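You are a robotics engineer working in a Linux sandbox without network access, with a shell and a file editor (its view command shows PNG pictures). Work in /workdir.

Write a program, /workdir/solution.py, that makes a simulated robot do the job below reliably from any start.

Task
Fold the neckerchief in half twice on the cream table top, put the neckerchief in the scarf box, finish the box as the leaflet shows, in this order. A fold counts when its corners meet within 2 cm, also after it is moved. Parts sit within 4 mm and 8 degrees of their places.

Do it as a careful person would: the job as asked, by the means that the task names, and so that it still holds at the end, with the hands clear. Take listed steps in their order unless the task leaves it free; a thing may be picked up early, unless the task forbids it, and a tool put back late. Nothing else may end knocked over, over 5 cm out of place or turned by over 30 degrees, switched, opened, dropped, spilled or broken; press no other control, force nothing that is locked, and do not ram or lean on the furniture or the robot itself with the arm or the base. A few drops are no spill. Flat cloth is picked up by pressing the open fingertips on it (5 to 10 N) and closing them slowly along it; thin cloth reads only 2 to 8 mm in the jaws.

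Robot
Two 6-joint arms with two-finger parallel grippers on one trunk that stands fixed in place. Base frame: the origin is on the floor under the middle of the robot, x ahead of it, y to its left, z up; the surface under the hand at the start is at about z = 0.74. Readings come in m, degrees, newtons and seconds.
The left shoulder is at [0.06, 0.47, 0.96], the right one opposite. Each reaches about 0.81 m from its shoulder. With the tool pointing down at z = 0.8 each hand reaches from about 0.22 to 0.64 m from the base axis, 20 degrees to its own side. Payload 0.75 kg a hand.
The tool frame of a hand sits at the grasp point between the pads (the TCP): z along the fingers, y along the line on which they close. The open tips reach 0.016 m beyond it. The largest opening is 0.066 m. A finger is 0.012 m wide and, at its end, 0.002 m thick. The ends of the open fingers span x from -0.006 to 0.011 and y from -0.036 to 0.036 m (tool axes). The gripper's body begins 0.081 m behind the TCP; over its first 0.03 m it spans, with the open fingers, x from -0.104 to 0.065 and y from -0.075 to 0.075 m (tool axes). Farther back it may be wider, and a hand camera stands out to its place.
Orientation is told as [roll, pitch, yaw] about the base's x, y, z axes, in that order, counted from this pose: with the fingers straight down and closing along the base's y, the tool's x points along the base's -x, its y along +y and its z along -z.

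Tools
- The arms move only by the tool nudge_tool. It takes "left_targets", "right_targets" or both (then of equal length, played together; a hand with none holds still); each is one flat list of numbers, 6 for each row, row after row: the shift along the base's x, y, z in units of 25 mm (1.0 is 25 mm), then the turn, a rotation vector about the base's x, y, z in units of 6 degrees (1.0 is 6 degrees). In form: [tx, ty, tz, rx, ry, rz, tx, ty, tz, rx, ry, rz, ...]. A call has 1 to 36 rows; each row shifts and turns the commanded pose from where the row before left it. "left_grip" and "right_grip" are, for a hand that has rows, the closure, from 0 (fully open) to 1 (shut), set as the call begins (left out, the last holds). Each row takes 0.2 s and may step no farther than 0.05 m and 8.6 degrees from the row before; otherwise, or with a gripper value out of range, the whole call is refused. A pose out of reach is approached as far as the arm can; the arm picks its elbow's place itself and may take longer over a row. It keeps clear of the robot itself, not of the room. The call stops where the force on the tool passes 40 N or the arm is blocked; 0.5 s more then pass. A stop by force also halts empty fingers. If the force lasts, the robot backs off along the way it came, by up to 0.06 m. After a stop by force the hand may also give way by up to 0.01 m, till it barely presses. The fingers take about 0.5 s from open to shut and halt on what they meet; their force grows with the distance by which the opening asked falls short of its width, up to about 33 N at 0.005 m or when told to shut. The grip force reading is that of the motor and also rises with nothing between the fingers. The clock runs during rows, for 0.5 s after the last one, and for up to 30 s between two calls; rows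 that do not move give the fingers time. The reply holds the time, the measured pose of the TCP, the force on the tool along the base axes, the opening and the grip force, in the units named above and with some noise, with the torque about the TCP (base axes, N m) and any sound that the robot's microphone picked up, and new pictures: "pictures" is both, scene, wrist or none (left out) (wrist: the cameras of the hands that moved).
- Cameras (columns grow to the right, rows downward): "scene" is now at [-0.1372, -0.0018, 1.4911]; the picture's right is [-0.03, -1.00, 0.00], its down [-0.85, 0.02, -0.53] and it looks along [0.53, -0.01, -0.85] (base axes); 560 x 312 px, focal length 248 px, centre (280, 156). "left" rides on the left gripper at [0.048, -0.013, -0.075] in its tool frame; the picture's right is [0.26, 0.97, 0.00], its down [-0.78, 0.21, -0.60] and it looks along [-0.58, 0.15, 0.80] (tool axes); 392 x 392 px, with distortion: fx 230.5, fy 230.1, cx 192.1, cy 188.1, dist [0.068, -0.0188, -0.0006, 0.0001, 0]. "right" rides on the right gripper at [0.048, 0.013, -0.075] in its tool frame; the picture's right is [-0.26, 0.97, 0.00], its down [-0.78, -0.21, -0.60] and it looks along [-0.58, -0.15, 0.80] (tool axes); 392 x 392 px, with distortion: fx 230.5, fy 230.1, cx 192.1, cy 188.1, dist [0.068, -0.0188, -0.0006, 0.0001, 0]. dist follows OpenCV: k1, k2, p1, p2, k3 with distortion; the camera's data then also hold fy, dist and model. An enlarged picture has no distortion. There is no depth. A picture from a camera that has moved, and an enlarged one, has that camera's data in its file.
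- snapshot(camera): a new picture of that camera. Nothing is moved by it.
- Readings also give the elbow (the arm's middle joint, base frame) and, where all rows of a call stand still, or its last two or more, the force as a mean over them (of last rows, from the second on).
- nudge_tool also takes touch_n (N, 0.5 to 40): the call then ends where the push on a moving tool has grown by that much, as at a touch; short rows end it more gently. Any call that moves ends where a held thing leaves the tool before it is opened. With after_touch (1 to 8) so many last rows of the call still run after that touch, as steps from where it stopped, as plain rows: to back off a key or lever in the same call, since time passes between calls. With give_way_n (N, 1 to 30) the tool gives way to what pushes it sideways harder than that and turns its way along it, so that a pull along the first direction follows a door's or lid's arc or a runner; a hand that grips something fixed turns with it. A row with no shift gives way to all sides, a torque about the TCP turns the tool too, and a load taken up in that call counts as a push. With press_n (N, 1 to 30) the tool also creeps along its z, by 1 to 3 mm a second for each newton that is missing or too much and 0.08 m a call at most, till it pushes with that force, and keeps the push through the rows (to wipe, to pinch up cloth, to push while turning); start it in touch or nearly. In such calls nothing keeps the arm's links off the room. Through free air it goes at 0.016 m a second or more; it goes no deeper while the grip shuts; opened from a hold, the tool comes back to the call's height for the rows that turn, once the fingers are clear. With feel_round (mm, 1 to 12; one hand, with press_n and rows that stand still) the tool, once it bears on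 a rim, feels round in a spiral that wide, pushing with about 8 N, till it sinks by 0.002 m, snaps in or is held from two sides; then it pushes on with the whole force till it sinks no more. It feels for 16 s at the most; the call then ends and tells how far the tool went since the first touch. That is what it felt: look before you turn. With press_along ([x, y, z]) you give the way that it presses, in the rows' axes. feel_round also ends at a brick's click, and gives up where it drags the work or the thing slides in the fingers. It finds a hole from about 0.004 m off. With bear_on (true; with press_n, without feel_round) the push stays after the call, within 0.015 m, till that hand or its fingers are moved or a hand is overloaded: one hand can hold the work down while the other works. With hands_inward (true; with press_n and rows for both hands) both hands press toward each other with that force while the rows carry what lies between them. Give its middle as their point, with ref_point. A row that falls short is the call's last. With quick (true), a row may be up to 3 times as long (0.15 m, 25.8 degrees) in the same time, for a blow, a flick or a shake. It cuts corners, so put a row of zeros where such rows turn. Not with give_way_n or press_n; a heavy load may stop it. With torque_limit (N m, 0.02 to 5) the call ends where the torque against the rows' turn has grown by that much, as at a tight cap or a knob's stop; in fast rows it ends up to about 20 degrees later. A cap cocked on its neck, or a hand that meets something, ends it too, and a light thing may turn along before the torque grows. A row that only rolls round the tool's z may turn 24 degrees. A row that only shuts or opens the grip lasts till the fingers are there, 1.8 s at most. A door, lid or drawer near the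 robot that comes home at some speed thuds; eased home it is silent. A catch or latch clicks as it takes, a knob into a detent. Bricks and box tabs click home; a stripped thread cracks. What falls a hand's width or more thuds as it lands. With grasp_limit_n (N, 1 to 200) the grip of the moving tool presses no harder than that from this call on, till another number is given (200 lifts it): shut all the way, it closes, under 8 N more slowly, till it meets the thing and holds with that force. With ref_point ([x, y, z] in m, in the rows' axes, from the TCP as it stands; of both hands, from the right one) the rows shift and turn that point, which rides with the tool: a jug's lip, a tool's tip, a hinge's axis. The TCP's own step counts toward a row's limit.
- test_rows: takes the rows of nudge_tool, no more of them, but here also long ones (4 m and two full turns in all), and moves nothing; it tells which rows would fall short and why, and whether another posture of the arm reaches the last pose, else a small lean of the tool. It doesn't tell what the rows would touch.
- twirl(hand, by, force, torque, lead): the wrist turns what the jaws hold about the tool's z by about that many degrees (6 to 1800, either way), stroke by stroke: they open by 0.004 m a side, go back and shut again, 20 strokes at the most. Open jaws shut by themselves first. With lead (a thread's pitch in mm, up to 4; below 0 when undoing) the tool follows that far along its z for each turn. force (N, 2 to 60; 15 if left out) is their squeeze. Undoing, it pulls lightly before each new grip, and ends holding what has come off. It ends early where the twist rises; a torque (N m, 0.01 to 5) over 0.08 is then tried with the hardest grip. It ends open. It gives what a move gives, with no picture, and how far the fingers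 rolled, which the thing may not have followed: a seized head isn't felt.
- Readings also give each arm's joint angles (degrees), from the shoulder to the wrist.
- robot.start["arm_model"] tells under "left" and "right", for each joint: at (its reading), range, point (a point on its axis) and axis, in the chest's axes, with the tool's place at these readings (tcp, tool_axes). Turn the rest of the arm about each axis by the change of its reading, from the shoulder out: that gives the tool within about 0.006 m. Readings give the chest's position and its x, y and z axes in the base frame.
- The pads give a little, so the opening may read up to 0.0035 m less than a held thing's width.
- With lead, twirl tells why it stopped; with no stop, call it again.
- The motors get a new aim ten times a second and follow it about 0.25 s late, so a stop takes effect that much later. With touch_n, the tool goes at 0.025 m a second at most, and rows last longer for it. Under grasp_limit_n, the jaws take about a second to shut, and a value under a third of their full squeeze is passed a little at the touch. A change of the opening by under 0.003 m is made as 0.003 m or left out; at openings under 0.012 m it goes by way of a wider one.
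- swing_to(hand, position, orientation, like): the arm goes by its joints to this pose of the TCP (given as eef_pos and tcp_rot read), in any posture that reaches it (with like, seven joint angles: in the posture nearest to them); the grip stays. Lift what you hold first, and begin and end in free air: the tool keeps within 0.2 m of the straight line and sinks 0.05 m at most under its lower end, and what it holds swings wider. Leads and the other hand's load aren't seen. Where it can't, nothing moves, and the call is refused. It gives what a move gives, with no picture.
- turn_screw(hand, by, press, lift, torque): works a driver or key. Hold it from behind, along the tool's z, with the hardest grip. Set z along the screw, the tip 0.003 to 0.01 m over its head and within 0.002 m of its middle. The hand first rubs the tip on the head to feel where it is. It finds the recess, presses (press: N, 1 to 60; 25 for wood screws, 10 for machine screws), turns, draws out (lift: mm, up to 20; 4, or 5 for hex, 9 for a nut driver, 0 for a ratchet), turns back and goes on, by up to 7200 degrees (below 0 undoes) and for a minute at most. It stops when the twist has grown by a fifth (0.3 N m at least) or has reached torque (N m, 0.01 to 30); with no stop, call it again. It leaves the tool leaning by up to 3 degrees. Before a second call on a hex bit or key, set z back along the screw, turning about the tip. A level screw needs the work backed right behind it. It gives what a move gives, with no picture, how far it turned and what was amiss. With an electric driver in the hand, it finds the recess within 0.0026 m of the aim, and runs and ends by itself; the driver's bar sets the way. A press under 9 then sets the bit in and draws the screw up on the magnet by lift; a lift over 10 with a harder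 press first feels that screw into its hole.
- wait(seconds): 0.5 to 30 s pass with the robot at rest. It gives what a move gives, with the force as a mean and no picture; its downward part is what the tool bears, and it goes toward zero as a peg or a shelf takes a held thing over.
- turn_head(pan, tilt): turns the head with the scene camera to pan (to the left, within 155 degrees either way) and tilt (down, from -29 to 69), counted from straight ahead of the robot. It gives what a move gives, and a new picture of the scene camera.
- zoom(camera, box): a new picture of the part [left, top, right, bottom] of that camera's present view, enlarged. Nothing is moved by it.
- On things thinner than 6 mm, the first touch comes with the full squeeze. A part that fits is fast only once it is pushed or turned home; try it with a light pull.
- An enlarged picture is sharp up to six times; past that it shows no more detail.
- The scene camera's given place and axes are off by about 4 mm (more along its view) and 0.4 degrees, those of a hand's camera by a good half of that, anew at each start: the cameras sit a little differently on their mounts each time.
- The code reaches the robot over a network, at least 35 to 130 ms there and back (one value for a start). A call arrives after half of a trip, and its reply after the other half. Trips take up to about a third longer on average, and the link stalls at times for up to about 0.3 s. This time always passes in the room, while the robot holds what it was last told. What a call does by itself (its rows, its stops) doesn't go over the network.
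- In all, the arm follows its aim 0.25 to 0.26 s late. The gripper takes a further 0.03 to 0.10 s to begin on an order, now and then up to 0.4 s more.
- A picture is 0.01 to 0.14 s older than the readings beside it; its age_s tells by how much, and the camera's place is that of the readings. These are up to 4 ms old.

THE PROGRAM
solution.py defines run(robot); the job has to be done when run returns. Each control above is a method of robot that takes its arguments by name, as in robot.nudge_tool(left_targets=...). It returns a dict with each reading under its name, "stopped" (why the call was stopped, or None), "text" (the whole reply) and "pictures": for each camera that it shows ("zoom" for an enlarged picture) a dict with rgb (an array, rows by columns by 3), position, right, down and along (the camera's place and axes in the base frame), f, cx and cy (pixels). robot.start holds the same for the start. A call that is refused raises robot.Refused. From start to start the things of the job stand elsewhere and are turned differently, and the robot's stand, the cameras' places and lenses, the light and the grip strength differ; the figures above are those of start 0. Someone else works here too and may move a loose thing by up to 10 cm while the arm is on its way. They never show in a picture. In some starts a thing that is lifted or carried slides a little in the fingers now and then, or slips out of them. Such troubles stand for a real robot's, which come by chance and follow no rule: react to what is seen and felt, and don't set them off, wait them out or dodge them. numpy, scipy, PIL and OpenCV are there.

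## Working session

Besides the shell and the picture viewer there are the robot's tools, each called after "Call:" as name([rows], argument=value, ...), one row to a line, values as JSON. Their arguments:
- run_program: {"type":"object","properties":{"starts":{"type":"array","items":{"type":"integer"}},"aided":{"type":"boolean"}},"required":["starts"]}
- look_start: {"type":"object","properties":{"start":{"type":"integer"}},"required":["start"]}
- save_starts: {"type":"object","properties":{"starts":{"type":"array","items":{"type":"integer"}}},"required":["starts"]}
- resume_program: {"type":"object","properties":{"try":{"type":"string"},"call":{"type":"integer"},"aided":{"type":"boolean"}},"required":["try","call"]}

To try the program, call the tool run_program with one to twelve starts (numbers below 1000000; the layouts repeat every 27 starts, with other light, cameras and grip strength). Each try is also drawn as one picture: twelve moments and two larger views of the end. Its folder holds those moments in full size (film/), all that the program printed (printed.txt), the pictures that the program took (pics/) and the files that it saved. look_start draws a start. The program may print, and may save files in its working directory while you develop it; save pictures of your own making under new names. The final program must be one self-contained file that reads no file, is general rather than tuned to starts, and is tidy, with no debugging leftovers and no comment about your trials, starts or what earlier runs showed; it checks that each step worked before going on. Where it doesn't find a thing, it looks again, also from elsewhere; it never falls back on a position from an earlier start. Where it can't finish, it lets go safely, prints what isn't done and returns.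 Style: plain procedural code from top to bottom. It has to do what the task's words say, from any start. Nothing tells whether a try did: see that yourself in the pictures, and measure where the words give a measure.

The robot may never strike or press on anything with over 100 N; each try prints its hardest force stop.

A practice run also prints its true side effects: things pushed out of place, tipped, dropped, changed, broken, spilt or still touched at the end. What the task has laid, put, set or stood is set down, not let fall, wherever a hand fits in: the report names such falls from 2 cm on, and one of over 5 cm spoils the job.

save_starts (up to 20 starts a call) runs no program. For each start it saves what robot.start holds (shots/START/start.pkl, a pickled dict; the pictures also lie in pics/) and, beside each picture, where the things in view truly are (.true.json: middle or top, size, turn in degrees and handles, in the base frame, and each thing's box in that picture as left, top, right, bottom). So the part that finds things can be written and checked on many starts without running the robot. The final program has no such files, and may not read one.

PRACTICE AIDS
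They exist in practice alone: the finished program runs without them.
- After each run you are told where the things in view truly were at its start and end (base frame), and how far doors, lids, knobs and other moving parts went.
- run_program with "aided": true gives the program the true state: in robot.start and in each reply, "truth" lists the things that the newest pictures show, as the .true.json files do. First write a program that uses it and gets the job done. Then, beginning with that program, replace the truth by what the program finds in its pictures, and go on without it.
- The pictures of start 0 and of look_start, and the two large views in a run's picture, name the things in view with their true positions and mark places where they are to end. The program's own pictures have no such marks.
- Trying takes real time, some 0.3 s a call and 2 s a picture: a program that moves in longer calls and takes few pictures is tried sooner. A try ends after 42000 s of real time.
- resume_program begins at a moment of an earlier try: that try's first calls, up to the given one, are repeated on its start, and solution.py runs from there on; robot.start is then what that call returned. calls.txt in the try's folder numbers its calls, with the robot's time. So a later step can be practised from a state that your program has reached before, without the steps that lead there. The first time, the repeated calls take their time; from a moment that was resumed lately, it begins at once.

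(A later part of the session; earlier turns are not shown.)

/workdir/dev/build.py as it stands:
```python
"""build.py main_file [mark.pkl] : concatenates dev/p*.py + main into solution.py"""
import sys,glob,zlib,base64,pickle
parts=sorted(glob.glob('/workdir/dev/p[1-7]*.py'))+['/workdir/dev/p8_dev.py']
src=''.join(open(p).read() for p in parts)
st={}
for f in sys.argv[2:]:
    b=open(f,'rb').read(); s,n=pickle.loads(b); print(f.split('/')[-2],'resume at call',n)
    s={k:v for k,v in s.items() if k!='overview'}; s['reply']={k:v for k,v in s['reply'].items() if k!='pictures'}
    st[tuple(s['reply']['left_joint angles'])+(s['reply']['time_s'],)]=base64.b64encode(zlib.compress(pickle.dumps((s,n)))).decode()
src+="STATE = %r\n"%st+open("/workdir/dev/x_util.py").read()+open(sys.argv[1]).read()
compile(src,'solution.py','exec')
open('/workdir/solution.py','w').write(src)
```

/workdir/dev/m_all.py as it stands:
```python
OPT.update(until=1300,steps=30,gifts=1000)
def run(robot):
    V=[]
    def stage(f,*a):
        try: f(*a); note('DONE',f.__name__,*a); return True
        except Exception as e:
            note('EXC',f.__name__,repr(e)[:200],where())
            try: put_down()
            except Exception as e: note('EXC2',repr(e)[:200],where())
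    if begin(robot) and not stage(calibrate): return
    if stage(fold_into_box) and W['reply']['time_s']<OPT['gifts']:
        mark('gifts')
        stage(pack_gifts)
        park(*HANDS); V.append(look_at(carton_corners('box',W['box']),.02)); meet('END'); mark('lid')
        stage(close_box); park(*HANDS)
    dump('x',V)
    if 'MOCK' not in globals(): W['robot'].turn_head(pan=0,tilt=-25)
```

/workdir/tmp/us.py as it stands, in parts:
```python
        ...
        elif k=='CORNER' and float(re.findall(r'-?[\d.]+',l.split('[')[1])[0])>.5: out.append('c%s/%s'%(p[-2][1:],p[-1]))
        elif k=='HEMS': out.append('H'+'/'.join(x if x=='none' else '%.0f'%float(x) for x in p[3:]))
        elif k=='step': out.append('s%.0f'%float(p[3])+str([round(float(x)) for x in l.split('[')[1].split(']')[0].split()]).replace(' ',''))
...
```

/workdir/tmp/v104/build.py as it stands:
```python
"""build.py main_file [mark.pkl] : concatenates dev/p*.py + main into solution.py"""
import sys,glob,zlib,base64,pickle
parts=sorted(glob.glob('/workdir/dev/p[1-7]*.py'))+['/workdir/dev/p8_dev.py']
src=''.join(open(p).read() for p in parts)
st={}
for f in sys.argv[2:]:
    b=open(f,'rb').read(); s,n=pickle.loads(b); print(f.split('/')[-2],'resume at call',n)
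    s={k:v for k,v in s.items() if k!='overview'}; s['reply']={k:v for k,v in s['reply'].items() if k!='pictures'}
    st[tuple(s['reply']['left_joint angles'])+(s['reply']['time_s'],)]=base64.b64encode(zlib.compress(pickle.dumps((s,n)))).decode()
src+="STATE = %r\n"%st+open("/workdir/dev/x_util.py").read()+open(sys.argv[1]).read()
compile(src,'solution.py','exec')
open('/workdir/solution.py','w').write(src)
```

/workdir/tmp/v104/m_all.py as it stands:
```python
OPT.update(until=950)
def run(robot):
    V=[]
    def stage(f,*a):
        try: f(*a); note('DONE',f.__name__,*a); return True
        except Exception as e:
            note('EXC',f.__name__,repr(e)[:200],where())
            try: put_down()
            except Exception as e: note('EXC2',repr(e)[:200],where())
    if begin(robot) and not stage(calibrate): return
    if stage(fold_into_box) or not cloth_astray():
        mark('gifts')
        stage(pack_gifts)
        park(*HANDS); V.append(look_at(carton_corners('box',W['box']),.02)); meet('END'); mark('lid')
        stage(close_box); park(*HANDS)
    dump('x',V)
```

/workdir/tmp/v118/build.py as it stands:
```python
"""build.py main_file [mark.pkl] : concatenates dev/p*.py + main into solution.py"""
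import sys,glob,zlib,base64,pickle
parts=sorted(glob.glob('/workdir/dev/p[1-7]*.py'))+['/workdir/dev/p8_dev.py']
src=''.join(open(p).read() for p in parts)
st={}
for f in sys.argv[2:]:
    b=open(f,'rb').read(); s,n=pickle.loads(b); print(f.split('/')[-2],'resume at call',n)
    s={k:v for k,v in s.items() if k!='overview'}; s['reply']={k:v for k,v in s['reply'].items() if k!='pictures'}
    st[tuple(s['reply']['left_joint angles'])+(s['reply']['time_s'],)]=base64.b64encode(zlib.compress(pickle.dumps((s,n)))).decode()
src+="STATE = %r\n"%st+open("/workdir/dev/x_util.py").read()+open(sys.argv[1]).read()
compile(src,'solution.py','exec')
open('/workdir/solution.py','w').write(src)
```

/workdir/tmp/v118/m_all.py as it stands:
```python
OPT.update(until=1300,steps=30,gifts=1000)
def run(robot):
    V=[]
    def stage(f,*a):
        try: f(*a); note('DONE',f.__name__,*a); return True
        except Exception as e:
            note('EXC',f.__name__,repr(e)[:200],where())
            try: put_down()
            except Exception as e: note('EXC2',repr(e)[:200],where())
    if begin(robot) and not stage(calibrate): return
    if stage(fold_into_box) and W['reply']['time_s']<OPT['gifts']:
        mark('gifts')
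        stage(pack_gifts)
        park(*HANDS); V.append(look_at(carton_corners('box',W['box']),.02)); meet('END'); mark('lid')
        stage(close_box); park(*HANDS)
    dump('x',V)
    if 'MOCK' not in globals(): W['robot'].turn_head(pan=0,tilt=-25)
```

```bash
cd /workdir; sed -i 's/until=1300,steps=30,gifts=1000/until=1350,steps=30,gifts=1150/' dev/m_all.py; python3 dev/build.py dev/m_all.py; mkdir -p tmp/v119; cp dev/*.py tmp/v119; rm -rf runs/118_*/film; df -h /workdir | tail -1
```

```text
/dev/vda        252G  7.8G   74G  10% /
```

Call:
run_program(starts=[27,29,30,31,32,33,34,35,37,45,48,50], aided=true)

```text
start 27: the program ran to its end; ended at 1441 s after 716 calls; force stops 0; side effects: none; picture: runs/119_start27/film.png
truly, at the start (base frame, m): neckerchief middle [0.467, 0.0, 0.759], its own corners [[0.483, 0.082, 0.741], [0.401, -0.006, 0.741], [0.448, -0.144, 0.741], [0.556, -0.004, 0.741]], 22% lying open; cream table top top [0.56, 0.0, 0.74], turned -90.0 degrees; scarf box top [0.359, -0.385, 0.744], turned -90.0 degrees; scarf box lid middle [0.422, 0.461, 0.766], turned -96.0 degrees; scent bottle middle [0.715, 0.154, 0.756], turned -11.0 degrees; cedar block middle [0.626, 0.424, 0.755], turned 90.0 degrees; ring case middle [0.594, 0.254, 0.755], turned 81.0 degrees; guest soap middle [0.575, -0.12, 0.754], turned 78.0 degrees; lip balm middle [0.613, -0.399, 0.754], turned -33.0 degrees; scarf box middle [0.39, -0.385, 0.76], turned -90.0 degrees
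truly, at the end (base frame, m): neckerchief middle [0.431, 0.004, 0.744], its own corners [[0.618, -0.186, 0.742], [0.597, 0.191, 0.761], [0.225, 0.176, 0.758], [0.263, -0.178, 0.741]], 88% lying open; cream table top top [0.56, 0.0, 0.74], turned -90.0 degrees; scarf box top [0.359, -0.385, 0.744], turned -90.0 degrees; scarf box lid middle [0.422, 0.461, 0.766], turned -96.0 degrees; cedar block middle [0.626, 0.424, 0.755], turned 90.0 degrees; ring case middle [0.624, 0.322, 0.755], turned 91.0 degrees; guest soap middle [0.608, -0.482, 0.754], turned 0.0 degrees; lip balm middle [0.586, -0.559, 0.754], turned 1.0 degrees; scarf box middle [0.39, -0.385, 0.76], turned -90.0 degrees

start 29: the program ran to its end; ended at 1410 s after 788 calls; force stops 0; side effects: none; picture: runs/119_start29/film.png
truly, at the start (base frame, m): neckerchief middle [0.406, 0.063, 0.76], its own corners [[0.422, 0.143, 0.741], [0.341, 0.051, 0.741], [0.328, -0.071, 0.741], [0.514, 0.111, 0.742]], 23% lying open; cream table top top [0.56, 0.1, 0.74], turned -90.0 degrees; scarf box top [0.359, -0.285, 0.744], turned -90.0 degrees; scarf box lid middle [0.41, 0.488, 0.766], turned -90.0 degrees; scent bottle middle [0.627, 0.624, 0.756], turned 124.0 degrees; cedar block middle [0.454, 0.237, 0.755], turned 76.0 degrees; ring case middle [0.271, 0.223, 0.755], turned 82.0 degrees; guest soap middle [0.608, -0.227, 0.754], turned -61.0 degrees; lip balm middle [0.628, 0.02, 0.754], turned 34.0 degrees; scarf box middle [0.39, -0.285, 0.76], turned -90.0 degrees
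truly, at the end (base frame, m): neckerchief middle [0.428, 0.068, 0.742], its own corners [[0.25, 0.275, 0.741], [0.223, -0.1, 0.748], [0.603, -0.144, 0.746], [0.632, 0.242, 0.741]], 96% lying open; cream table top top [0.56, 0.1, 0.74], turned -90.0 degrees; scarf box lid middle [0.41, 0.488, 0.766], turned -90.0 degrees

start 30: the program ran to its end; ended at 1390 s after 659 calls; force stops 0; side effects: none; picture: runs/119_start30/film.png
truly, at the start (base frame, m): neckerchief middle [0.424, -0.053, 0.758], its own corners [[0.427, 0.051, 0.741], [0.36, -0.06, 0.741], [0.418, -0.197, 0.741], [0.545, -0.014, 0.743]], 24% lying open; cream table top top [0.56, 0.0, 0.74], turned -90.0 degrees; scarf box top [0.359, -0.385, 0.744], turned -90.0 degrees; scarf box lid middle [0.39, 0.458, 0.766], turned -3.0 degrees; scent bottle middle [0.447, 0.209, 0.756], turned -179.0 degrees; cedar block middle [0.602, 0.135, 0.755], turned 47.0 degrees; ring case middle [0.545, 0.248, 0.755], turned -84.0 degrees; guest soap middle [0.658, -0.32, 0.754], turned 150.0 degrees; lip balm middle [0.594, -0.331, 0.754], turned -82.0 degrees; scarf box middle [0.39, -0.385, 0.76], turned -90.0 degrees; leaflet middle [0.805, -0.263, 0.873], turned -87.0 degrees
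truly, at the end (base frame, m): neckerchief middle [0.422, -0.001, 0.742], its own corners [[0.589, 0.18, 0.741], [0.23, 0.158, 0.74], [0.254, -0.217, 0.742], [0.619, -0.176, 0.741]], 94% lying open; cream table top top [0.56, 0.0, 0.74], turned -90.0 degrees; scarf box top [0.359, -0.385, 0.744], turned -90.0 degrees; scarf box lid middle [0.39, 0.458, 0.766], turned -3.0 degrees; scent bottle middle [0.582, 0.361, 0.756], turned 180.0 degrees; guest soap middle [0.658, -0.32, 0.754], turned 150.0 degrees; lip balm middle [0.582, -0.561, 0.754], turned -90.0 degrees; scarf box middle [0.39, -0.385, 0.76], turned -90.0 degrees

start 31: the program ran to its end; ended at 1089 s after 706 calls; force stops 0; side effects: none; picture: runs/119_start31/film.png
truly, at the start (base frame, m): neckerchief middle [0.447, 0.159, 0.759], its own corners [[0.431, 0.244, 0.741], [0.391, 0.153, 0.741], [0.406, -0.017, 0.741], [0.509, 0.177, 0.741]], 27% lying open; cream table top top [0.56, 0.1, 0.74], turned -90.0 degrees; scarf box top [0.359, -0.285, 0.744], turned -90.0 degrees; scarf box lid middle [0.432, 0.501, 0.766], turned -84.0 degrees; scent bottle middle [0.682, 0.542, 0.756], turned -42.0 degrees; cedar block middle [0.743, 0.293, 0.755], turned 9.0 degrees; ring case middle [0.47, 0.293, 0.755], turned 60.0 degrees; guest soap middle [0.376, -0.054, 0.754], turned -178.0 degrees; lip balm middle [0.645, -0.189, 0.754], turned 58.0 degrees; scarf box middle [0.39, -0.285, 0.76], turned -90.0 degrees
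truly, at the end (base frame, m): neckerchief middle [0.357, -0.282, 0.746], its own corners [[0.441, -0.181, 0.745], [0.445, -0.184, 0.745], [0.443, -0.186, 0.751], [0.444, -0.18, 0.746]], 26% lying open; scarf box top [0.35, -0.287, 0.744], turned -91.0 degrees; scarf box lid middle [0.38, -0.286, 0.786], turned -91.0 degrees; ring case middle [0.505, -0.29, 0.759], turned -1.0 degrees; guest soap middle [0.504, -0.338, 0.758], turned 89.0 degrees; lip balm middle [0.503, -0.383, 0.758], turned -1.0 degrees

start 32: the program ran to its end; ended at 1372 s after 640 calls; force stops 0; side effects: none; picture: runs/119_start32/film.png
truly, at the start (base frame, m): neckerchief middle [0.438, -0.102, 0.76], its own corners [[0.411, -0.018, 0.741], [0.373, -0.146, 0.741], [0.442, -0.26, 0.741], [0.513, -0.087, 0.741]], 26% lying open; cream table top top [0.56, -0.05, 0.74], turned -90.0 degrees; scarf box top [0.359, -0.435, 0.744], turned -90.0 degrees; scarf box lid middle [0.39, 0.309, 0.766], turned -169.0 degrees; scent bottle middle [0.645, 0.379, 0.756], turned -21.0 degrees; cedar block middle [0.585, 0.284, 0.755], turned -15.0 degrees; ring case middle [0.597, 0.055, 0.755], turned 47.0 degrees; guest soap middle [0.585, -0.314, 0.754], turned -162.0 degrees; lip balm middle [0.631, -0.141, 0.754], turned -35.0 degrees; scarf box middle [0.39, -0.435, 0.76], turned -90.0 degrees
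truly, at the end (base frame, m): neckerchief middle [0.426, -0.102, 0.744], its own corners [[0.564, -0.29, 0.741], [0.266, -0.279, 0.741], [0.237, 0.088, 0.741], [0.593, 0.066, 0.741]], 91% lying open; cream table top top [0.56, -0.05, 0.74], turned -90.0 degrees; scarf box top [0.359, -0.435, 0.744], turned -90.0 degrees; scarf box lid middle [0.39, 0.309, 0.766], turned -169.0 degrees; scent bottle middle [0.645, 0.379, 0.756], turned -21.0 degrees; cedar block middle [0.585, 0.284, 0.755], turned -15.0 degrees; guest soap middle [0.56, -0.632, 0.754], turned 180.0 degrees; lip balm middle [0.6, -0.532, 0.754], turned -91.0 degrees; scarf box middle [0.39, -0.435, 0.76], turned -90.0 degrees

start 33: the program ran to its end; ended at 1385 s after 785 calls; force stops 0; side effects: none; picture: runs/119_start33/film.png
truly, at the start (base frame, m): neckerchief middle [0.38, -0.123, 0.76], its own corners [[0.414, -0.033, 0.741], [0.317, -0.112, 0.741], [0.323, -0.27, 0.741], [0.467, -0.089, 0.741]], 22% lying open; cream table top top [0.56, -0.1, 0.74], turned -90.0 degrees; scarf box top [0.36, -0.485, 0.744], turned -90.0 degrees; scarf box lid middle [0.367, 0.352, 0.766], turned -171.0 degrees; scent bottle middle [0.558, 0.107, 0.756], turned -157.0 degrees; cedar block middle [0.614, -0.121, 0.755], turned -166.0 degrees; ring case middle [0.555, 0.393, 0.755], turned 146.0 degrees; guest soap middle [0.604, -0.235, 0.754], turned 100.0 degrees; lip balm middle [0.582, -0.404, 0.754], turned 137.0 degrees; scarf box middle [0.39, -0.485, 0.76], turned -90.0 degrees; leaflet middle [0.778, -0.477, 0.873], turned -94.0 degrees
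truly, at the end (base frame, m): neckerchief middle [0.439, -0.062, 0.742], its own corners [[0.249, 0.133, 0.745], [0.242, -0.241, 0.741], [0.623, -0.264, 0.741], [0.618, 0.112, 0.741]], 96% lying open; cream table top top [0.56, -0.1, 0.74], turned -90.0 degrees; scarf box top [0.356, -0.487, 0.744], turned -89.0 degrees; scarf box lid middle [0.367, 0.352, 0.766], turned -171.0 degrees; scent bottle middle [0.566, 0.299, 0.756], turned -89.0 degrees; guest soap middle [0.462, -0.682, 0.754], turned 45.0 degrees; lip balm middle [0.544, -0.681, 0.754], turned 45.0 degrees; scarf box middle [0.386, -0.486, 0.76], turned -89.0 degrees

start 34: the program ran to its end; ended at 1373 s after 717 calls; force stops 0; side effects: none; picture: runs/119_start34/film.png
truly, at the start (base frame, m): neckerchief middle [0.444, -0.026, 0.758], its own corners [[0.457, 0.071, 0.741], [0.377, -0.013, 0.741], [0.404, -0.171, 0.741], [0.536, -0.028, 0.741]], 26% lying open; cream table top top [0.56, 0.0, 0.74], turned -90.0 degrees; scarf box top [0.359, -0.385, 0.744], turned -90.0 degrees; scarf box lid middle [0.383, 0.35, 0.766], turned -87.0 degrees; scent bottle middle [0.638, 0.102, 0.756], turned -154.0 degrees; cedar block middle [0.718, 0.218, 0.755], turned -161.0 degrees; ring case middle [0.487, 0.581, 0.755], turned 26.0 degrees; guest soap middle [0.547, -0.199, 0.754], turned -62.0 degrees; lip balm middle [0.581, -0.369, 0.754], turned -113.0 degrees; scarf box middle [0.39, -0.385, 0.76], turned -90.0 degrees; leaflet middle [0.804, -0.288, 0.873], turned -92.0 degrees
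truly, at the end (base frame, m): neckerchief middle [0.419, -0.024, 0.743], its own corners [[0.624, -0.208, 0.742], [0.241, -0.21, 0.747], [0.223, 0.148, 0.758], [0.548, 0.155, 0.75]], 89% lying open; cream table top top [0.56, 0.0, 0.74], turned -90.0 degrees; scarf box top [0.359, -0.385, 0.744], turned -90.0 degrees; scarf box lid middle [0.383, 0.35, 0.766], turned -87.0 degrees; scent bottle middle [0.607, 0.359, 0.756], turned -135.0 degrees; scarf box middle [0.39, -0.385, 0.76], turned -90.0 degrees

start 35: the program ran to its end; ended at 1360 s after 701 calls; force stops 1, the hardest at 40 N; side effects: none; picture: runs/119_start35/film.png
truly, at the start (base frame, m): neckerchief middle [0.487, -0.034, 0.759], its own corners [[0.471, 0.055, 0.741], [0.434, -0.062, 0.741], [0.464, -0.208, 0.741], [0.537, 0.018, 0.741]], 23% lying open; cream table top top [0.56, 0.0, 0.74], turned -90.0 degrees; scarf box top [0.359, -0.385, 0.744], turned -90.0 degrees; scarf box lid middle [0.419, 0.438, 0.766], turned -28.0 degrees; scent bottle middle [0.529, 0.194, 0.756], turned -71.0 degrees; cedar block middle [0.693, 0.355, 0.755], turned -64.0 degrees; ring case middle [0.338, 0.018, 0.755], turned 37.0 degrees; guest soap middle [0.572, -0.153, 0.754], turned 88.0 degrees; lip balm middle [0.665, -0.444, 0.754], turned -176.0 degrees; scarf box middle [0.39, -0.385, 0.76], turned -90.0 degrees
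truly, at the end (base frame, m): neckerchief middle [0.385, -0.013, 0.743], its own corners [[0.497, 0.058, 0.747], [0.484, 0.06, 0.757], [0.492, 0.056, 0.741], [0.497, 0.057, 0.741]], 26% lying open; cream table top top [0.56, 0.0, 0.74], turned -90.0 degrees; scarf box top [0.36, -0.39, 0.744], turned -92.0 degrees; scarf box lid middle [0.419, 0.438, 0.766], turned -28.0 degrees; scent bottle middle [0.585, 0.343, 0.756], turned 1.0 degrees; cedar block middle [0.693, 0.355, 0.755], turned -64.0 degrees; ring case middle [0.28, -0.577, 0.755], turned -44.0 degrees; guest soap middle [0.584, -0.56, 0.754], turned 91.0 degrees; scarf box middle [0.39, -0.391, 0.76], turned -92.0 degrees

start 37: the program ran to its end; ended at 1387 s after 670 calls; force stops 0; side effects: none; picture: runs/119_start37/film.png
truly, at the start (base frame, m): neckerchief middle [0.465, -0.005, 0.759], its own corners [[0.455, 0.096, 0.743], [0.433, -0.023, 0.741], [0.43, -0.161, 0.741], [0.523, 0.036, 0.741]], 20% lying open; cream table top top [0.56, 0.0, 0.74], turned -90.0 degrees; scarf box top [0.359, -0.385, 0.744], turned -90.0 degrees; scarf box lid middle [0.391, 0.389, 0.766], turned -164.0 degrees; scent bottle middle [0.715, 0.411, 0.756], turned -50.0 degrees; cedar block middle [0.685, 0.248, 0.755], turned -23.0 degrees; ring case middle [0.621, 0.147, 0.755], turned -89.0 degrees; guest soap middle [0.379, -0.186, 0.754], turned 82.0 degrees; lip balm middle [0.536, -0.215, 0.754], turned -15.0 degrees; scarf box middle [0.39, -0.385, 0.76], turned -90.0 degrees; leaflet middle [0.755, -0.339, 0.873], turned -96.0 degrees
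truly, at the end (base frame, m): neckerchief middle [0.346, -0.044, 0.742], its own corners [[0.429, 0.154, 0.746], [0.436, 0.149, 0.751], [0.444, -0.242, 0.741], [0.43, -0.238, 0.747]], 51% lying open; cream table top top [0.56, 0.0, 0.74], turned -90.0 degrees; scarf box lid middle [0.391, 0.389, 0.766], turned -164.0 degrees; guest soap middle [0.422, -0.579, 0.754], turned -6.0 degrees; lip balm middle [0.601, -0.483, 0.754], turned 0.0 degrees; scarf box middle [0.39, -0.385, 0.76], turned -90.0 degrees

start 45: the program ran to its end; ended at 1535 s after 984 calls; force stops 0; side effects: none; picture: runs/119_start45/film.png
truly, at the start (base frame, m): neckerchief middle [0.471, -0.042, 0.758], its own corners [[0.478, 0.056, 0.741], [0.405, -0.046, 0.741], [0.439, -0.206, 0.741], [0.542, -0.008, 0.741]], 24% lying open; scarf box top [0.359, -0.385, 0.744], turned -90.0 degrees; scarf box lid middle [0.431, 0.394, 0.766], turned -2.0 degrees; scent bottle middle [0.578, 0.115, 0.756], turned -119.0 degrees; cedar block middle [0.606, 0.22, 0.755], turned 110.0 degrees; ring case middle [0.509, 0.141, 0.755], turned 101.0 degrees; guest soap middle [0.638, -0.108, 0.754], turned 163.0 degrees; lip balm middle [0.578, -0.399, 0.754], turned 159.0 degrees; scarf box middle [0.39, -0.385, 0.76], turned -90.0 degrees
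truly, at the end (base frame, m): neckerchief middle [0.356, -0.391, 0.747], its own corners [[0.445, -0.287, 0.748], [0.442, -0.289, 0.748], [0.443, -0.293, 0.751], [0.454, -0.301, 0.745]], 26% lying open; scarf box top [0.354, -0.387, 0.744], turned -91.0 degrees; scarf box lid middle [0.383, -0.388, 0.786], turned -91.0 degrees; scent bottle middle [0.508, -0.3, 0.76], turned -91.0 degrees; cedar block middle [0.509, -0.346, 0.759], turned -1.0 degrees; ring case middle [0.507, -0.391, 0.759], turned 88.0 degrees; scarf box middle [0.384, -0.388, 0.76], turned -91.0 degrees

start 48: the program ran to its end; ended at 1434 s after 774 calls; force stops 0; side effects: none; picture: runs/119_start48/film.png
truly, at the start (base frame, m): neckerchief middle [0.412, -0.065, 0.755], its own corners [[0.407, 0.045, 0.741], [0.358, -0.07, 0.741], [0.384, -0.244, 0.741], [0.459, -0.046, 0.741]], 25% lying open; cream table top top [0.51, -0.05, 0.74], turned -90.0 degrees; scarf box top [0.435, -0.434, 0.744], turned -92.0 degrees; scarf box lid middle [0.468, 0.404, 0.766], turned -121.0 degrees; scent bottle middle [0.482, 0.057, 0.756], turned 108.0 degrees; cedar block middle [0.583, 0.143, 0.755], turned 22.0 degrees; ring case middle [0.27, 0.011, 0.755], turned 49.0 degrees; guest soap middle [0.584, -0.133, 0.754], turned 171.0 degrees; lip balm middle [0.52, -0.274, 0.754], turned -65.0 degrees; scarf box middle [0.466, -0.435, 0.76], turned -92.0 degrees; leaflet middle [0.762, -0.355, 0.873], turned -89.0 degrees
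truly, at the end (base frame, m): neckerchief middle [0.413, -0.016, 0.744], its own corners [[0.238, -0.214, 0.746], [0.25, 0.095, 0.747], [0.58, 0.135, 0.741], [0.608, -0.16, 0.741]], 79% lying open; cream table top top [0.51, -0.05, 0.74], turned -90.0 degrees; scarf box top [0.435, -0.435, 0.744], turned -92.0 degrees; scarf box lid middle [0.468, 0.404, 0.766], turned -121.0 degrees; scent bottle middle [0.266, 0.307, 0.756], turned 135.0 degrees; cedar block middle [0.585, 0.548, 0.755], turned 90.0 degrees; ring case middle [0.269, -0.611, 0.755], turned -45.0 degrees; guest soap middle [0.469, -0.63, 0.754], turned -179.0 degrees; lip balm middle [0.548, -0.63, 0.754], turned -89.0 degrees; scarf box middle [0.466, -0.436, 0.76], turned -92.0 degrees

start 50: the program ran to its end; ended at 1135 s after 722 calls; force stops 0; side effects: none; picture: runs/119_start50/film.png
truly, at the start (base frame, m): neckerchief middle [0.448, 0.005, 0.761], its own corners [[0.415, 0.095, 0.741], [0.4, -0.027, 0.741], [0.452, -0.168, 0.741], [0.499, 0.067, 0.741]], 25% lying open; cream table top top [0.56, 0.0, 0.74], turned -90.0 degrees; scarf box top [0.36, -0.385, 0.744], turned -90.0 degrees; scarf box lid middle [0.374, 0.407, 0.766], turned -178.0 degrees; scent bottle middle [0.714, 0.424, 0.756], turned -139.0 degrees; cedar block middle [0.694, 0.229, 0.755], turned 60.0 degrees; ring case middle [0.613, 0.449, 0.755], turned -30.0 degrees; guest soap middle [0.597, -0.422, 0.754], turned 74.0 degrees; lip balm middle [0.581, -0.237, 0.754], turned -49.0 degrees; scarf box middle [0.39, -0.385, 0.76], turned -90.0 degrees
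truly, at the end (base frame, m): neckerchief middle [0.358, -0.397, 0.749], its own corners [[0.456, -0.317, 0.747], [0.446, -0.305, 0.746], [0.462, -0.312, 0.746], [0.462, -0.318, 0.745]], 24% lying open; scarf box top [0.354, -0.385, 0.744], turned -90.0 degrees; scarf box lid middle [0.384, -0.384, 0.786], turned 90.0 degrees; scent bottle middle [0.509, -0.296, 0.76], turned -90.0 degrees; cedar block middle [0.508, -0.343, 0.759], turned 0.0 degrees; ring case middle [0.507, -0.387, 0.759], turned -91.0 degrees; scarf box middle [0.385, -0.385, 0.76], turned -90.0 degrees
```

```bash
cd /workdir; sed -i "s/        elif k=='HEMS'/        elif k=='TUCKED': out.append('TUCKED')\n        elif k=='pinched' and 'SECOND' in ''.join(out).split('\\\\n')[-1]: out.append('p%.0f'%(float(re.findall(r'[\\\\d.]+',l)[-1])*1e4))\n        elif k=='HEMS'/" tmp/us.py; python3 tmp/us.py 119; python3 tmp/f3.py 119 | grep -v drawn
```

```text
119_start27 n0/0 
   236 #145 FROM_HEAP rb w22 ~ ~ lC w19 PC ~ rC w33 ~ rb w22 PC ~ rC w22 t334 <l K+1 D+1 x0> L n3/46 
   495 #283 FIRST_FOLD w22/22 laidA[15/19] n2/21 S[15/18/399] ONCE[12,6,15,0] ONCE[9,-2,17,0] LOW[5,16,4] LOW[1,10,2] 
   581 #320 SECOND_FOLD s0[2,-2] s3[0,2] p15 p22 laidB[76] n1/8 S[7/39/76] TWICE[-1,24,24,-19] LOW[-7,15,10] 
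   706 #394 FROM_HEAP lC w22 ~ rb w33 ~ rb w33 ~ rb w22 PC ~ ~ ~ rb w26 ~ rb w26 ~ rb w41 n0/0 
   1096 #552 FROM_HEAP lb n0/0 
   1112 #562 FROM_HEAP w19 n0/0 
   1160 #587 FROM_HEAP w26 n0/0 S[28/45/163] 
   1209 #612 FROM_HEAP rb w19 ~ ~ ~ ~ lC w19 PC ~ rC !!short w22 t316 t312 <l K-1 D+1 x0> L n3/41
119_start29 n1/0 
   265 #165 FROM_HEAP rC w23 ~ lb w30 ~ lC w23 PC ~ lC w23 t301 <r K+1 D+1 x0> L n3/43 
   462 #277 BY_EDGE w23/23 len0.33 t298 n2/47 TUCKED 
   524 #308 BY_EDGE w27/76 !!slip n4/49 
   561 #332 FIRST_FOLD w23/23 laidA[10/14] n2/21 S[10/14/400] ONCE[2,7,6,0] ONCE[4,-4,13,0] LOW[6,6,2] LOW[3,14,1] 
   646 #369 SECOND_FOLD s6[2,4] p19 p34 laidB[34] n1/8 S[7/11/34] TWICE[23,14,22,2] LOW[2,2,9] 
   761 #436 FROM_HEAP lC w27 ~ ~ rb w23 PC ~ ~ rC w23 t335 <l K+1 D+1 x1> L n4/49 
   937 #527 FIRST_FOLD w19/23 laidA[13/16] n2/21 S[13/16/398] ONCE[6,-2,10,0] ONCE[11,1,14,0] LOW[41,10,4] 
   1004 #560 FROM_HEAP lC w19 ~ rC w23 PC ~ lC w19 t339 t331 <r K-1 D+1 x0> L n2/0 
   1165 #660 FROM_HEAP lC w23 ~ rb w23 PC ~ rC w34 ~ rb w23 PC ~ rC w23 t331 <l K+1 D+1 x1> L n4/44
119_start30 n0/0 
   234 #141 FROM_HEAP rb w22 ~ ~ ~ ~ lb w37 ~ ~ n0/0 
   406 #206 FROM_HEAP rb w22 ~ ~ ~ ~ lb w22 PC ~ lC w22 PC ~ rC ~ rC w22 PC ~ rC w22 t319 <l K+1 D+1 x0> L n3/17 
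   705 #335 FROM_HEAP rb w19 ~ ~ ~ ~ lb w22 PC ~ lC w22 PC ~ ~ rC w22 t324 t336 <l K-1 D+1 x0> L n2/27 
   976 #468 FROM_HEAP w19 n0/0 S[29/36/121] 
   1031 #491 FROM_HEAP rb w126 n0/0 S[31/48/123] 
   1067 #514 FROM_HEAP rb w26 ~ ~ ~ ~ lb w19 PC ~ ~ rC w22 PC ~ lC cl2.57 ~ lC w22 PC ~ rC w22 t336 <l K+1 D+1 x0> L n3/46 TUCKED
119_start31 n1/2 
   194 #117 FROM_HEAP lC w21 ~ rC w22 PC ~ lC w20 t331 t337 <r K-1 D+1 x0> L n3/49 
   359 #208 FIRST_FOLD w22/21 laidA[14/16] n2/21 S[15/17/397] ONCE[10,2,17,0] ONCE[5,-4,16,0] LOW[2,14,0] LOW[2,14,1] 
   447 #250 SECOND_FOLD s4[3,1] p21 p34 laidB[14] n1/9 S[6/7/14] TWICE[-3,3,-2,-5] LOW[2,4,3] 
   554 #308 BOX_SQUARE sc39 IN[-3,5]3 IN[-3,5]2 BOXED[8] DONE:fold_into_box DONE:pack_gifts END[8] !!slip DONE:close_box
119_start32 n1/0 
   188 #106 FROM_HEAP rb n1/0 
   206 #114 FROM_HEAP rb n1/0 
   225 #122 FROM_HEAP rb w23 ~ ~ ~ ~ lb w29 ~ ~ n0/0 
   405 #189 FROM_HEAP w19 n0/0 
   454 #213 FROM_HEAP rb w21 ~ ~ ~ ~ lb w21 PC ~ rC cl1.64 ~ ~ n0/0 
   652 #283 FROM_HEAP lb w61 n1/2 
   694 #306 FROM_HEAP lC w27 ~ !the neckerchief is not in sight cloth_outline<hang_by_two_corners<spread_from_heap<fold_in n0/0 
   757 #334 FROM_HEAP w27 n0/0 
   808 #357 FROM_HEAP rb n0/0 
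   824 #365 FROM_HEAP rb w21 ~ ~ ~ lC w21 PC ~ rC w21 t301 <l K+1 D+1 x0> L n3/43 TUCKED 
   1002 #445 BY_EDGE w25/23 len0.33 t300 L n3/46 TUCKED 
   1061 #479 BY_EDGE w21/23 len0.33 t298 L n4/49 TUCKED 
   1130 #526 FROM_HEAP rC w23 ~ lC w21 PC ~ ~ ~ rC w21 PC ~ rC w23 t315 <l K+1 D+1 x0> L n3/45 TUCKED
119_start33 n0/0 
   229 #147 FROM_HEAP rb w0 n0/0 
   264 #171 FROM_HEAP rb w22 ~ lC w22 PC ~ ~ ~ rC w22 PC ~ rC w19 t343 <l K+1 D+1 x0> L n3/48 
   485 #275 FIRST_FOLD w22/22 laidA[16/47] n2/19 S[16/46/407] ONCE[5,8,11,0] ONCE[29,-2,34,0] 
   539 #311 FROM_HEAP rC w22 ~ lb w22 PC ~ lC w22 t341 <r K+1 D+1 x1> L n4/49 
   682 #393 FIRST_FOLD w22/22 laidA[11/19] n2/21 S[11/19/398] ONCE[6,-1,6,0] ONCE[5,-2,11,0] LOW[2,11,1] LOW[3,32,6] 
   764 #430 SECOND_FOLD s4[-1,6] p29 p19 laidB[20] n1/9 S[11/12/21] TWICE[-3,-2,-1,7] LOW[5,16,8] 
   872 #491 BOX_SQUARE sc118 IN[9,2]-2 IN[8,7]-3 
   913 #520 FETCH_CLOTH w19 n1/2 
   954 #545 FROM_HEAP rC w22 ~ lC w22 PC ~ rC w22 t303 <l K+1 D+1 x0> L n4/49 TUCKED 
   1098 #624 BY_EDGE w22/90 n4/49 TUCKED 
   1137 #648 BY_EDGE w26/26 len0.33 t300 L n4/49 
   1192 #683 FIRST_FOLD w22/19 laidA[22/38] n2/21 S[22/37/413] ONCE[-4,-5,-29,0] 
   1240 #713 FROM_HEAP lC w22 ~ rC w22 PC ~ rC w22 t304 <l K+1 D+1 x0> L n4/48 TUCKED
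119_start34 n0/0 
   227 #137 FROM_HEAP rb w22 ~ ~ ~ ~ lb w29 ~ lC w22 PC ~ rC w22 t336 <l K+1 D+1 x0> L n4/49 
   473 #247 FIRST_FOLD w22/22 laidA[12/22] n2/21 S[12/23/397] ONCE[3,-3,13,0] ONCE[6,2,11,0] LOW[2,16,3] LOW[6,13,1] 
   561 #284 SECOND_FOLD s5[3,2] p22 p16 laidB[34] n1/8 S[4/21/35] TWICE[29,-2,0,40] LOW[6,15,0] 
   680 #353 FROM_HEAP lC w22 ~ rC w22 PC ~ rC w22 t298 <l K+1 D+1 x0> L n3/36 TUCKED 
   819 #424 BY_EDGE w35/26 len0.33 t305 n4/49 
   883 #458 FIRST_FOLD w22/22 laidA[13/36] n2/21 S[12/36/398] ONCE[5,8,8,1] 
   931 #487 FROM_HEAP lC w22 ~ rb w22 PC ~ rC w22 t302 <l K+1 D+1 x0> L n3/42 TUCKED 
   1072 #558 BY_EDGE w22/26 len0.33 t301 n4/48 TUCKED 
   1134 #590 BY_EDGE !!slip w22/0 n3/48 
   1173 #614 FIRST_FOLD w22/22 laidA[11/35] n2/21 S[11/35/400] ONCE[-2,-4,-2,0] ONCE[5,7,5,1] 
   1220 #643 FROM_HEAP rC w22 ~ lC w22 PC ~ rC w22 t321 <l K+1 D+1 x0> L n4/45
119_start35 !!force 
   212 #116 FETCH_CLOTH w24 n0/0 
   260 #146 FROM_HEAP rb w21 ~ ~ lC w21 PC ~ rC w21 t298 <l K+1 D+1 x0> L n3/43 
   430 #235 BY_EDGE w24/21 len0.33 t296 n4/49 
   493 #265 FIRST_FOLD w18/21 laidA[9/36] n2/21 S[9/36/397] ONCE[3,-1,3,0] ONCE[8,3,12,1] 
   547 #299 FROM_HEAP rC w21 ~ lb w27 ~ lC w18 PC ~ ~ ~ rC w27 ~ rC w21 PC ~ lC !!short w21 t297 <r K+1 D+1 x0> L n3/48 TUCKED 
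   877 #439 BY_EDGE w24/24 len0.33 t297 L n4/49 TUCKED 
   933 #473 BY_EDGE w24/21 len0.33 t300 L n4/49 TUCKED 
   997 #515 FROM_HEAP rC w21 ~ lC w21 PC ~ rC w21 t294 <l K+1 D+1 x0> L n4/48 
   1146 #585 FIRST_FOLD w21/21 laidA[13/14] n2/21 S[13/14/397] ONCE[8,-1,8,0] ONCE[7,5,11,0] LOW[5,8,3] LOW[7,4,4] 
   1232 #627 SECOND_FOLD s5[1,4] p42 p36 laidB[21] n1/9 S[5/6/21] TWICE[11,-2,0,6] LOW[10,9,6]
119_start37 !!slip n1/2 
   258 #152 FROM_HEAP rC w23 ~ lb w20 PC ~ lC !!short w21 t298 <r K+1 D+1 x0> L n4/49 
   405 #230 FIRST_FOLD w22/21 laidA[10/16] n2/20 S[10/16/393] ONCE[7,3,35,0] 
   452 #257 FROM_HEAP rC w23 ~ lb w20 PC ~ lC w122 ~ lb w22 PC ~ lC !!short w22 t297 <r K+1 D+1 x0> L n3/26 
   685 #367 FROM_HEAP lb w22 ~ ~ ~ ~ rb w22 PC ~ lC w20 PC ~ rC cl1.43 ~ rC n0/0 
   916 #452 FROM_HEAP rb n0/0 
   936 #460 FROM_HEAP w47 n0/0 
   986 #484 FROM_HEAP lb w22 ~ ~ ~ ~ rb w31 ~ ~ rC w22 PC ~ lC !!short w20 t311 <r K+1 D+1 x0> L n4/44 
   1242 #600 BY_EDGE w23/23 len0.33 t301 L n4/47 
   1301 #634 FIRST_FOLD w21/22 laidA[10/16] n2/21 S[10/16/396] ONCE[11,0,10,0] ONCE[8,-3,14,0] LOW[3,12,1] LOW[2,34,4]
119_start45 n0/0 
   260 #151 FROM_HEAP rb w22 ~ ~ lC w19 PC ~ rC w19 t300 <l K+1 D+1 x0> L n4/49 
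   415 #239 FIRST_FOLD w22/22 laidA[17/40] n2/21 S[17/39/398] ONCE[0,-3,16,0] ONCE[9,3,12,0] LOW[15,47,-2] 
   487 #270 FROM_HEAP lC w22 ~ rC w22 PC ~ rC w22 t300 <l K+1 D+1 x0> L n3/42 
   633 #353 BY_EDGE w24/22 len0.33 t300 n4/49 
   694 #383 FIRST_FOLD w22/19 laidA[8/12] n2/21 S[8/12/398] ONCE[3,2,7,0] ONCE[-2,-2,3,0] LOW[4,13,-2] LOW[2,8,4] 
   780 #425 SECOND_FOLD s7[2,5] p22 p51 laidB[18] n1/9 S[5/9/18] TWICE[-2,6,-3,-4] LOW[2,6,4] 
   888 #483 BOX_SQUARE sc38 IN[0,2]3 IN[0,5]2 BOXED[19] DONE:fold_into_box DONE:pack_gifts END[18] DONE:close_box
119_start48 n1/3 
   264 #174 FROM_HEAP rC w22 ~ lC w22 PC ~ rC w26 ~ rC w22 PC ~ rC w22 t303 <l K+1 D+1 x0> L n4/49 
   499 #301 FIRST_FOLD w22/19 laidA[17/33] n2/21 S[18/32/398] ONCE[9,-3,18,0] ONCE[7,6,7,1] 
   558 #344 FROM_HEAP rC w22 ~ lb w22 PC ~ lC w22 t303 <r K+1 D+1 x0> L n3/30 
   692 #415 BY_EDGE w22/22 len0.33 t300 n4/49 
   764 #456 FIRST_FOLD w22/22 laidA[10/28] n2/21 S[9/28/398] ONCE[7,6,13,0] ONCE[0,-3,5,0] LOW[8,10,2] LOW[3,8,5] 
   842 #493 SECOND_FOLD s9[1,8] p32 p106 laidB[36] n1/9 S[8/9/35] TWICE[-4,9,9,12] LOW[4,17,6] 
   949 #555 FROM_HEAP lC w26 ~ ~ ~ ~ rb w58 ~ ~ n0/0 S[26/29/85] 
   1119 #623 FROM_HEAP lb cl1.98 n0/0 S[26/29/85] 
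   1137 #633 FROM_HEAP rb cl1.61 n0/0 S[26/29/85] 
   1156 #643 FROM_HEAP w22 n0/0 
   1202 #668 FROM_HEAP rb w22 ~ ~ ~ ~ lb w19 PC ~ lC w22 PC ~ rC w22 t297 <l K+1 D+1 x0> L n3/31
119_start50 n1/1 
   174 #108 FROM_HEAP rC w22 ~ lb w28 ~ lb w31 ~ lb w22 PC ~ lC w22 t338 <r K+1 D+1 x0> L n3/48 
   424 #226 FIRST_FOLD w22/20 laidA[8/18] n2/21 S[8/18/393] ONCE[7,7,10,0] ONCE[0,-4,-2,0] LOW[3,11,2] LOW[6,8,-4] 
   502 #261 SECOND_FOLD s3[1,2] p28 p17 laidB[18] n1/9 S[5/11/18] TWICE[-4,3,1,-4] LOW[-4,10,5] 
   610 #319 BOX_SQUARE sc36 IN[-3,3]-2 IN[-3,3]-3 BOXED[21] DONE:fold_into_box DONE:pack_gifts END[21] DONE:close_box
27 #320 | step 0.2505 [ 1.751 -1.5 ] | step 2.5060 [0.006 2.5 ] | pinched [('right', 0.0015)] | pinched [('left', 0.0022)] | length 0.1846
  once  ( -8 204  4) (  3 194  1) ( -3 -194  1) (-16 -181  3)
  hangB ( 16  -5 62) (  8  -8 61) ( -8   8 10) (-33  47  6)
  laidB (-20 -12  4) (-24 -14  1) ( 24  14  1) ( 12  51  1)
29 #369 | step 6.2495 [1.75 4.5 ] | pinched [('right', 0.0019)] | pinched [('left', 0.0034)] | length 0.1734
  once  (-15 200  2) ( -5 198  1) (  5 -198  1) ( -4 -187  3)
  hangB ( 30  13 53) ( 14  13 53) (-14 -13 37) (-15  -8 37)
  laidB ( -5  16  5) (-10  13  3) ( 10 -13  2) (  1  -7  1)
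31 #250 | step 4.2205 [3.221 1. ] | pinched [('right', 0.0021)] | pinched [('left', 0.0034)] | length 0.1777
  once  (-20 200  6) ( -5 195  1) (  5 -195  1) ( -8 -192  5)
  hangB (  6  -2 68) (  1  -2 57) ( -1   2 44) (-44   9 42)
  laidB ( -5  -1  6) ( -2  -2  1) (  2   2  1) ( -4  11  1)
33 #430 | step 4.2450 [-1.255 5.5 ] | pinched [('right', 0.0029)] | pinched [('left', 0.0019)] | length 0.1878
  once  ( -2 207  6) (-10 190  6) ( 10 -190  1) (  0 -185  3)
  hangB ( 25 -12 45) ( 18  17 44) (-18 -17 29) (-19  -7 29)
  laidB ( 11  -5 12) ( -3   8 10) (  3  -8  3) (  2   3  1)
34 #284 | step 4.5546 [2.555 2. ] | pinched [('right', 0.0022)] | pinched [('left', 0.0016)] | length 0.1846
  once  (  7 184  6) ( 17 187  1) (-17 -187  1) (-12 -209  1)
  hangB ( 32  33 46) (  3  -3 48) ( -3   3 43) (-25  10 20)
  laidB ( 10  28  6) ( 11  -4  1) (-11   4  4) (  7  -5  1)
35 #627 | step 5.0647 [0.565 4.5 ] | pinched [('right', 0.0042)] | pinched [('left', 0.0036)] | length 0.1831
  once  ( -6 188 12) (  1 196  4) ( -1 -196  7) (-13 -201  7)
  hangB ( 38   9 62) ( 30   1 50) (-30  -1 35) (-31   0 32)
  laidB ( -1  13 18) (  0   0  7) (  0   0  1) ( -2   5  1)
45 #425 | step 6.5858 [1.586 5. ] | pinched [('right', 0.0022)] | pinched [('left', 0.0051)] | length 0.1743
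  once  (-14 199  5) ( -7 198  1) (  7 -198  1) ( -3 -195  5)
  hangB ( 15  -6 60) ( 12   1 50) (-12  -1 33) (-16   9 33)
  laidB ( -6  -1  6) ( -4   2  3) (  4  -2  2) (-13  -3  1)
48 #493 | step 9.0122 [0.512 8.5 ] | pinched [('right', 0.0032)] | pinched [('left', 0.0106)] | length 0.1773
  once  (-18 197  6) (-10 198  1) ( 10 -198  1) (-10 -185 14)
  hangB ( 11   1 51) ( 10   2 46) (-10  -2 29) (-26  27 34)
  laidB ( -8   2  7) ( -2   3  4) (  2  -3  3) (-20  24  1)
50 #261 | step 2.8333 [0.833 2. ] | pinched [('right', 0.0028)] | pinched [('left', 0.0017)] | length 0.1733
  once  ( -7 198  5) ( -1 194  1) (  1 -194  1) (-12 -185  8)
  hangB (  4  -9 54) (  1  10 36) ( -1 -10 34) (-48  16 31)
  laidB (-11  -4  3) (  1   9  1) ( -1  -9  2) (-10   1  1)
```

```bash
cd /workdir; cat > tmp/hist.py <<'EOF'
import sys,glob,re,numpy as np
# hold history of each corner against its F1 result
def cs(l): return np.array([float(x) for x in l.split('[')[1].split(']')[0].split()]).reshape(4,3)*1000-[0,0,740]
def face(c): return np.sign(np.cross(c[2]-c[0],c[3]-c[1])[2])
rows=[]
for r in sys.argv[1:]:
  for d in sorted(glob.glob('/workdir/runs/%s_start*'%r),key=lambda d:int(d.split('start')[1])):
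    H=['']*4; last=None; pend=None; out=[]
    for l in open(d+'/log.txt'):
        p=l.split()
        if len(p)<4: continue
        if p[2] in('STATE','TRAILED') and p[3]!='MEET':
            last=cs(l)
            if pend is not None and p[2]=='STATE':
                flat,h=pend; pend=None
                far=np.argsort(-flat[:,0])[:2]; far=far[np.argsort(-flat[far,1])]; near=[k for k in np.argsort(-flat[:,1]) if k not in far]
                for a,b,s in zip(far,near,'LR'):
                    e=last[a]-last[b]; rows.append((h[a].lstrip('.'),round(np.linalg.norm(e)),round(last[a,2]),r+'_'+d.split('start')[1]+s))
        if p[2]=='HOLD' and p[4]=='corner':
            xy=np.array([float(x) for x in l.split('[')[1].split(']')[0].split()])*1000; k=np.linalg.norm(last[:,:2]-xy,axis=1).argmin(); H[k]+='h'
        if p[2]=='STEP' and p[3]=='spread_by_edge':
            for k in np.argsort(last[:,0])[:2]: H[k]+='e'
        if p[2]=='STEP' and p[3]=='spread_from_heap': H=[h+'.' for h in H]
        if p[2]=='STEP' and p[3]=='first_fold': pend=(last,list(H))
G={}
for h,e,z,n in rows: G.setdefault('never' if not h else 'held %d heaps ago'%min(len(h)-len(h.rstrip('.')),2),[]).append((e,z))
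for k,v in G.items(): print(k,len(v),'bad %.2f'%np.mean([e>20 or z>10 for e,z in v]),' '.join('%d/%d'%x for x in sorted(v)))
EOF
python3 tmp/hist.py 117 118 119; grep -h "edge pair" runs/119*/log.txt | head -30; cat tmp/tips.py | head -30
```

```text
never 54 bad 0.31 6/1 7/5 8/4 8/5 8/5 9/1 9/3 9/7 9/9 10/1 10/9 11/1 11/1 11/1 12/3 12/5 12/6 12/15 13/7 13/11 14/2 14/2 14/4 15/4 15/5 15/5 16/3 16/4 16/6 16/7 16/7 16/8 17/4 17/4 17/6 17/11 17/12 18/3 18/3 18/8 18/11 19/11 20/2 23/1 23/9 24/15 27/15 27/21 29/6 31/21 34/1 36/12 39/18 39/25
held 0 heaps ago 44 bad 0.25 6/9 8/2 9/4 9/4 10/1 10/2 10/2 10/2 11/5 11/19 12/2 12/5 13/4 13/7 13/7 14/1 14/2 14/2 14/3 14/3 14/4 14/5 14/6 14/9 14/12 15/3 15/8 16/8 17/2 17/4 17/6 17/7 18/1 18/5 18/10 22/2 25/14 27/2 31/2 32/15 36/11 37/13 44/18 46/1
held 1 heaps ago 24 bad 0.29 9/6 10/7 11/3 11/3 13/2 13/2 13/4 13/6 14/2 14/2 14/3 14/10 16/5 16/6 16/8 18/9 18/12 19/6 21/16 28/14 30/1 35/11 35/13 50/1
held 2 heaps ago 8 bad 0.38 6/2 10/6 11/4 14/3 16/7 18/15 22/1 31/12
494 #289 edge pair 0.33 91.64276042486325 {'left': 0, 'right': 0}
1033 #458 edge pair 0.33 92.59375840869146 {'left': 0, 'right': 0}
1102 #505 edge pair 0.33 92.20957262238491 {'left': 0, 'right': 0}
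1165 #660 edge pair 0.33 92.90358307398316 {'left': 0, 'right': 0}
849 #436 edge pair 0.33 96.92347740849051 {'left': 0, 'right': 0}
1101 #570 edge pair 0.33 90.74016701264834 {'left': 0, 'right': 0}
460 #247 edge pair 0.33 87.75568663393788 {'left': 0, 'right': 0}
905 #452 edge pair 0.33 90.47437418956666 {'left': 0, 'right': 0}
968 #493 edge pair 0.33 90.35252556399266 {'left': 0, 'right': 0}
1273 #613 edge pair 0.33 86.17923798244713 {'left': 0, 'right': 0}
661 #365 edge pair 0.33 90.16193126217192 {'left': 0, 'right': 0}
732 #435 edge pair 0.33 88.84419984272388 {'left': 0, 'right': 0}
import sys; sys.path.insert(0,'/workdir/dev')
from off import *
ims=[]
for s in sys.argv[2:]:
    F=sorted(glob.glob('/workdir/runs/%s_start%s/*_tip.pkl'%(sys.argv[1],s)))
    for f in F[:2]:
        (v,corners,spot),T=load(f); y=cloth_middle(); plan=cloth_plan(v,np.array([.2,y-.3]),np.array([.72,y+.3])); sc=.6
        im=draw_corners(v,plan,[],T,sc); q=(spot[0]-plan['low'])/(.0015/sc); cv2.circle(im,(int(im.shape[1]-1-q[1]),int(im.shape[0]-1-q[0])),4,(0,255,0),1); cv2.putText(im,s+' '+f.split('/')[-1][:3],(3,14),0,.45,(0,0,255),1); ims.append(im)
montage('/workdir/tmp/a.png',ims,6)
```

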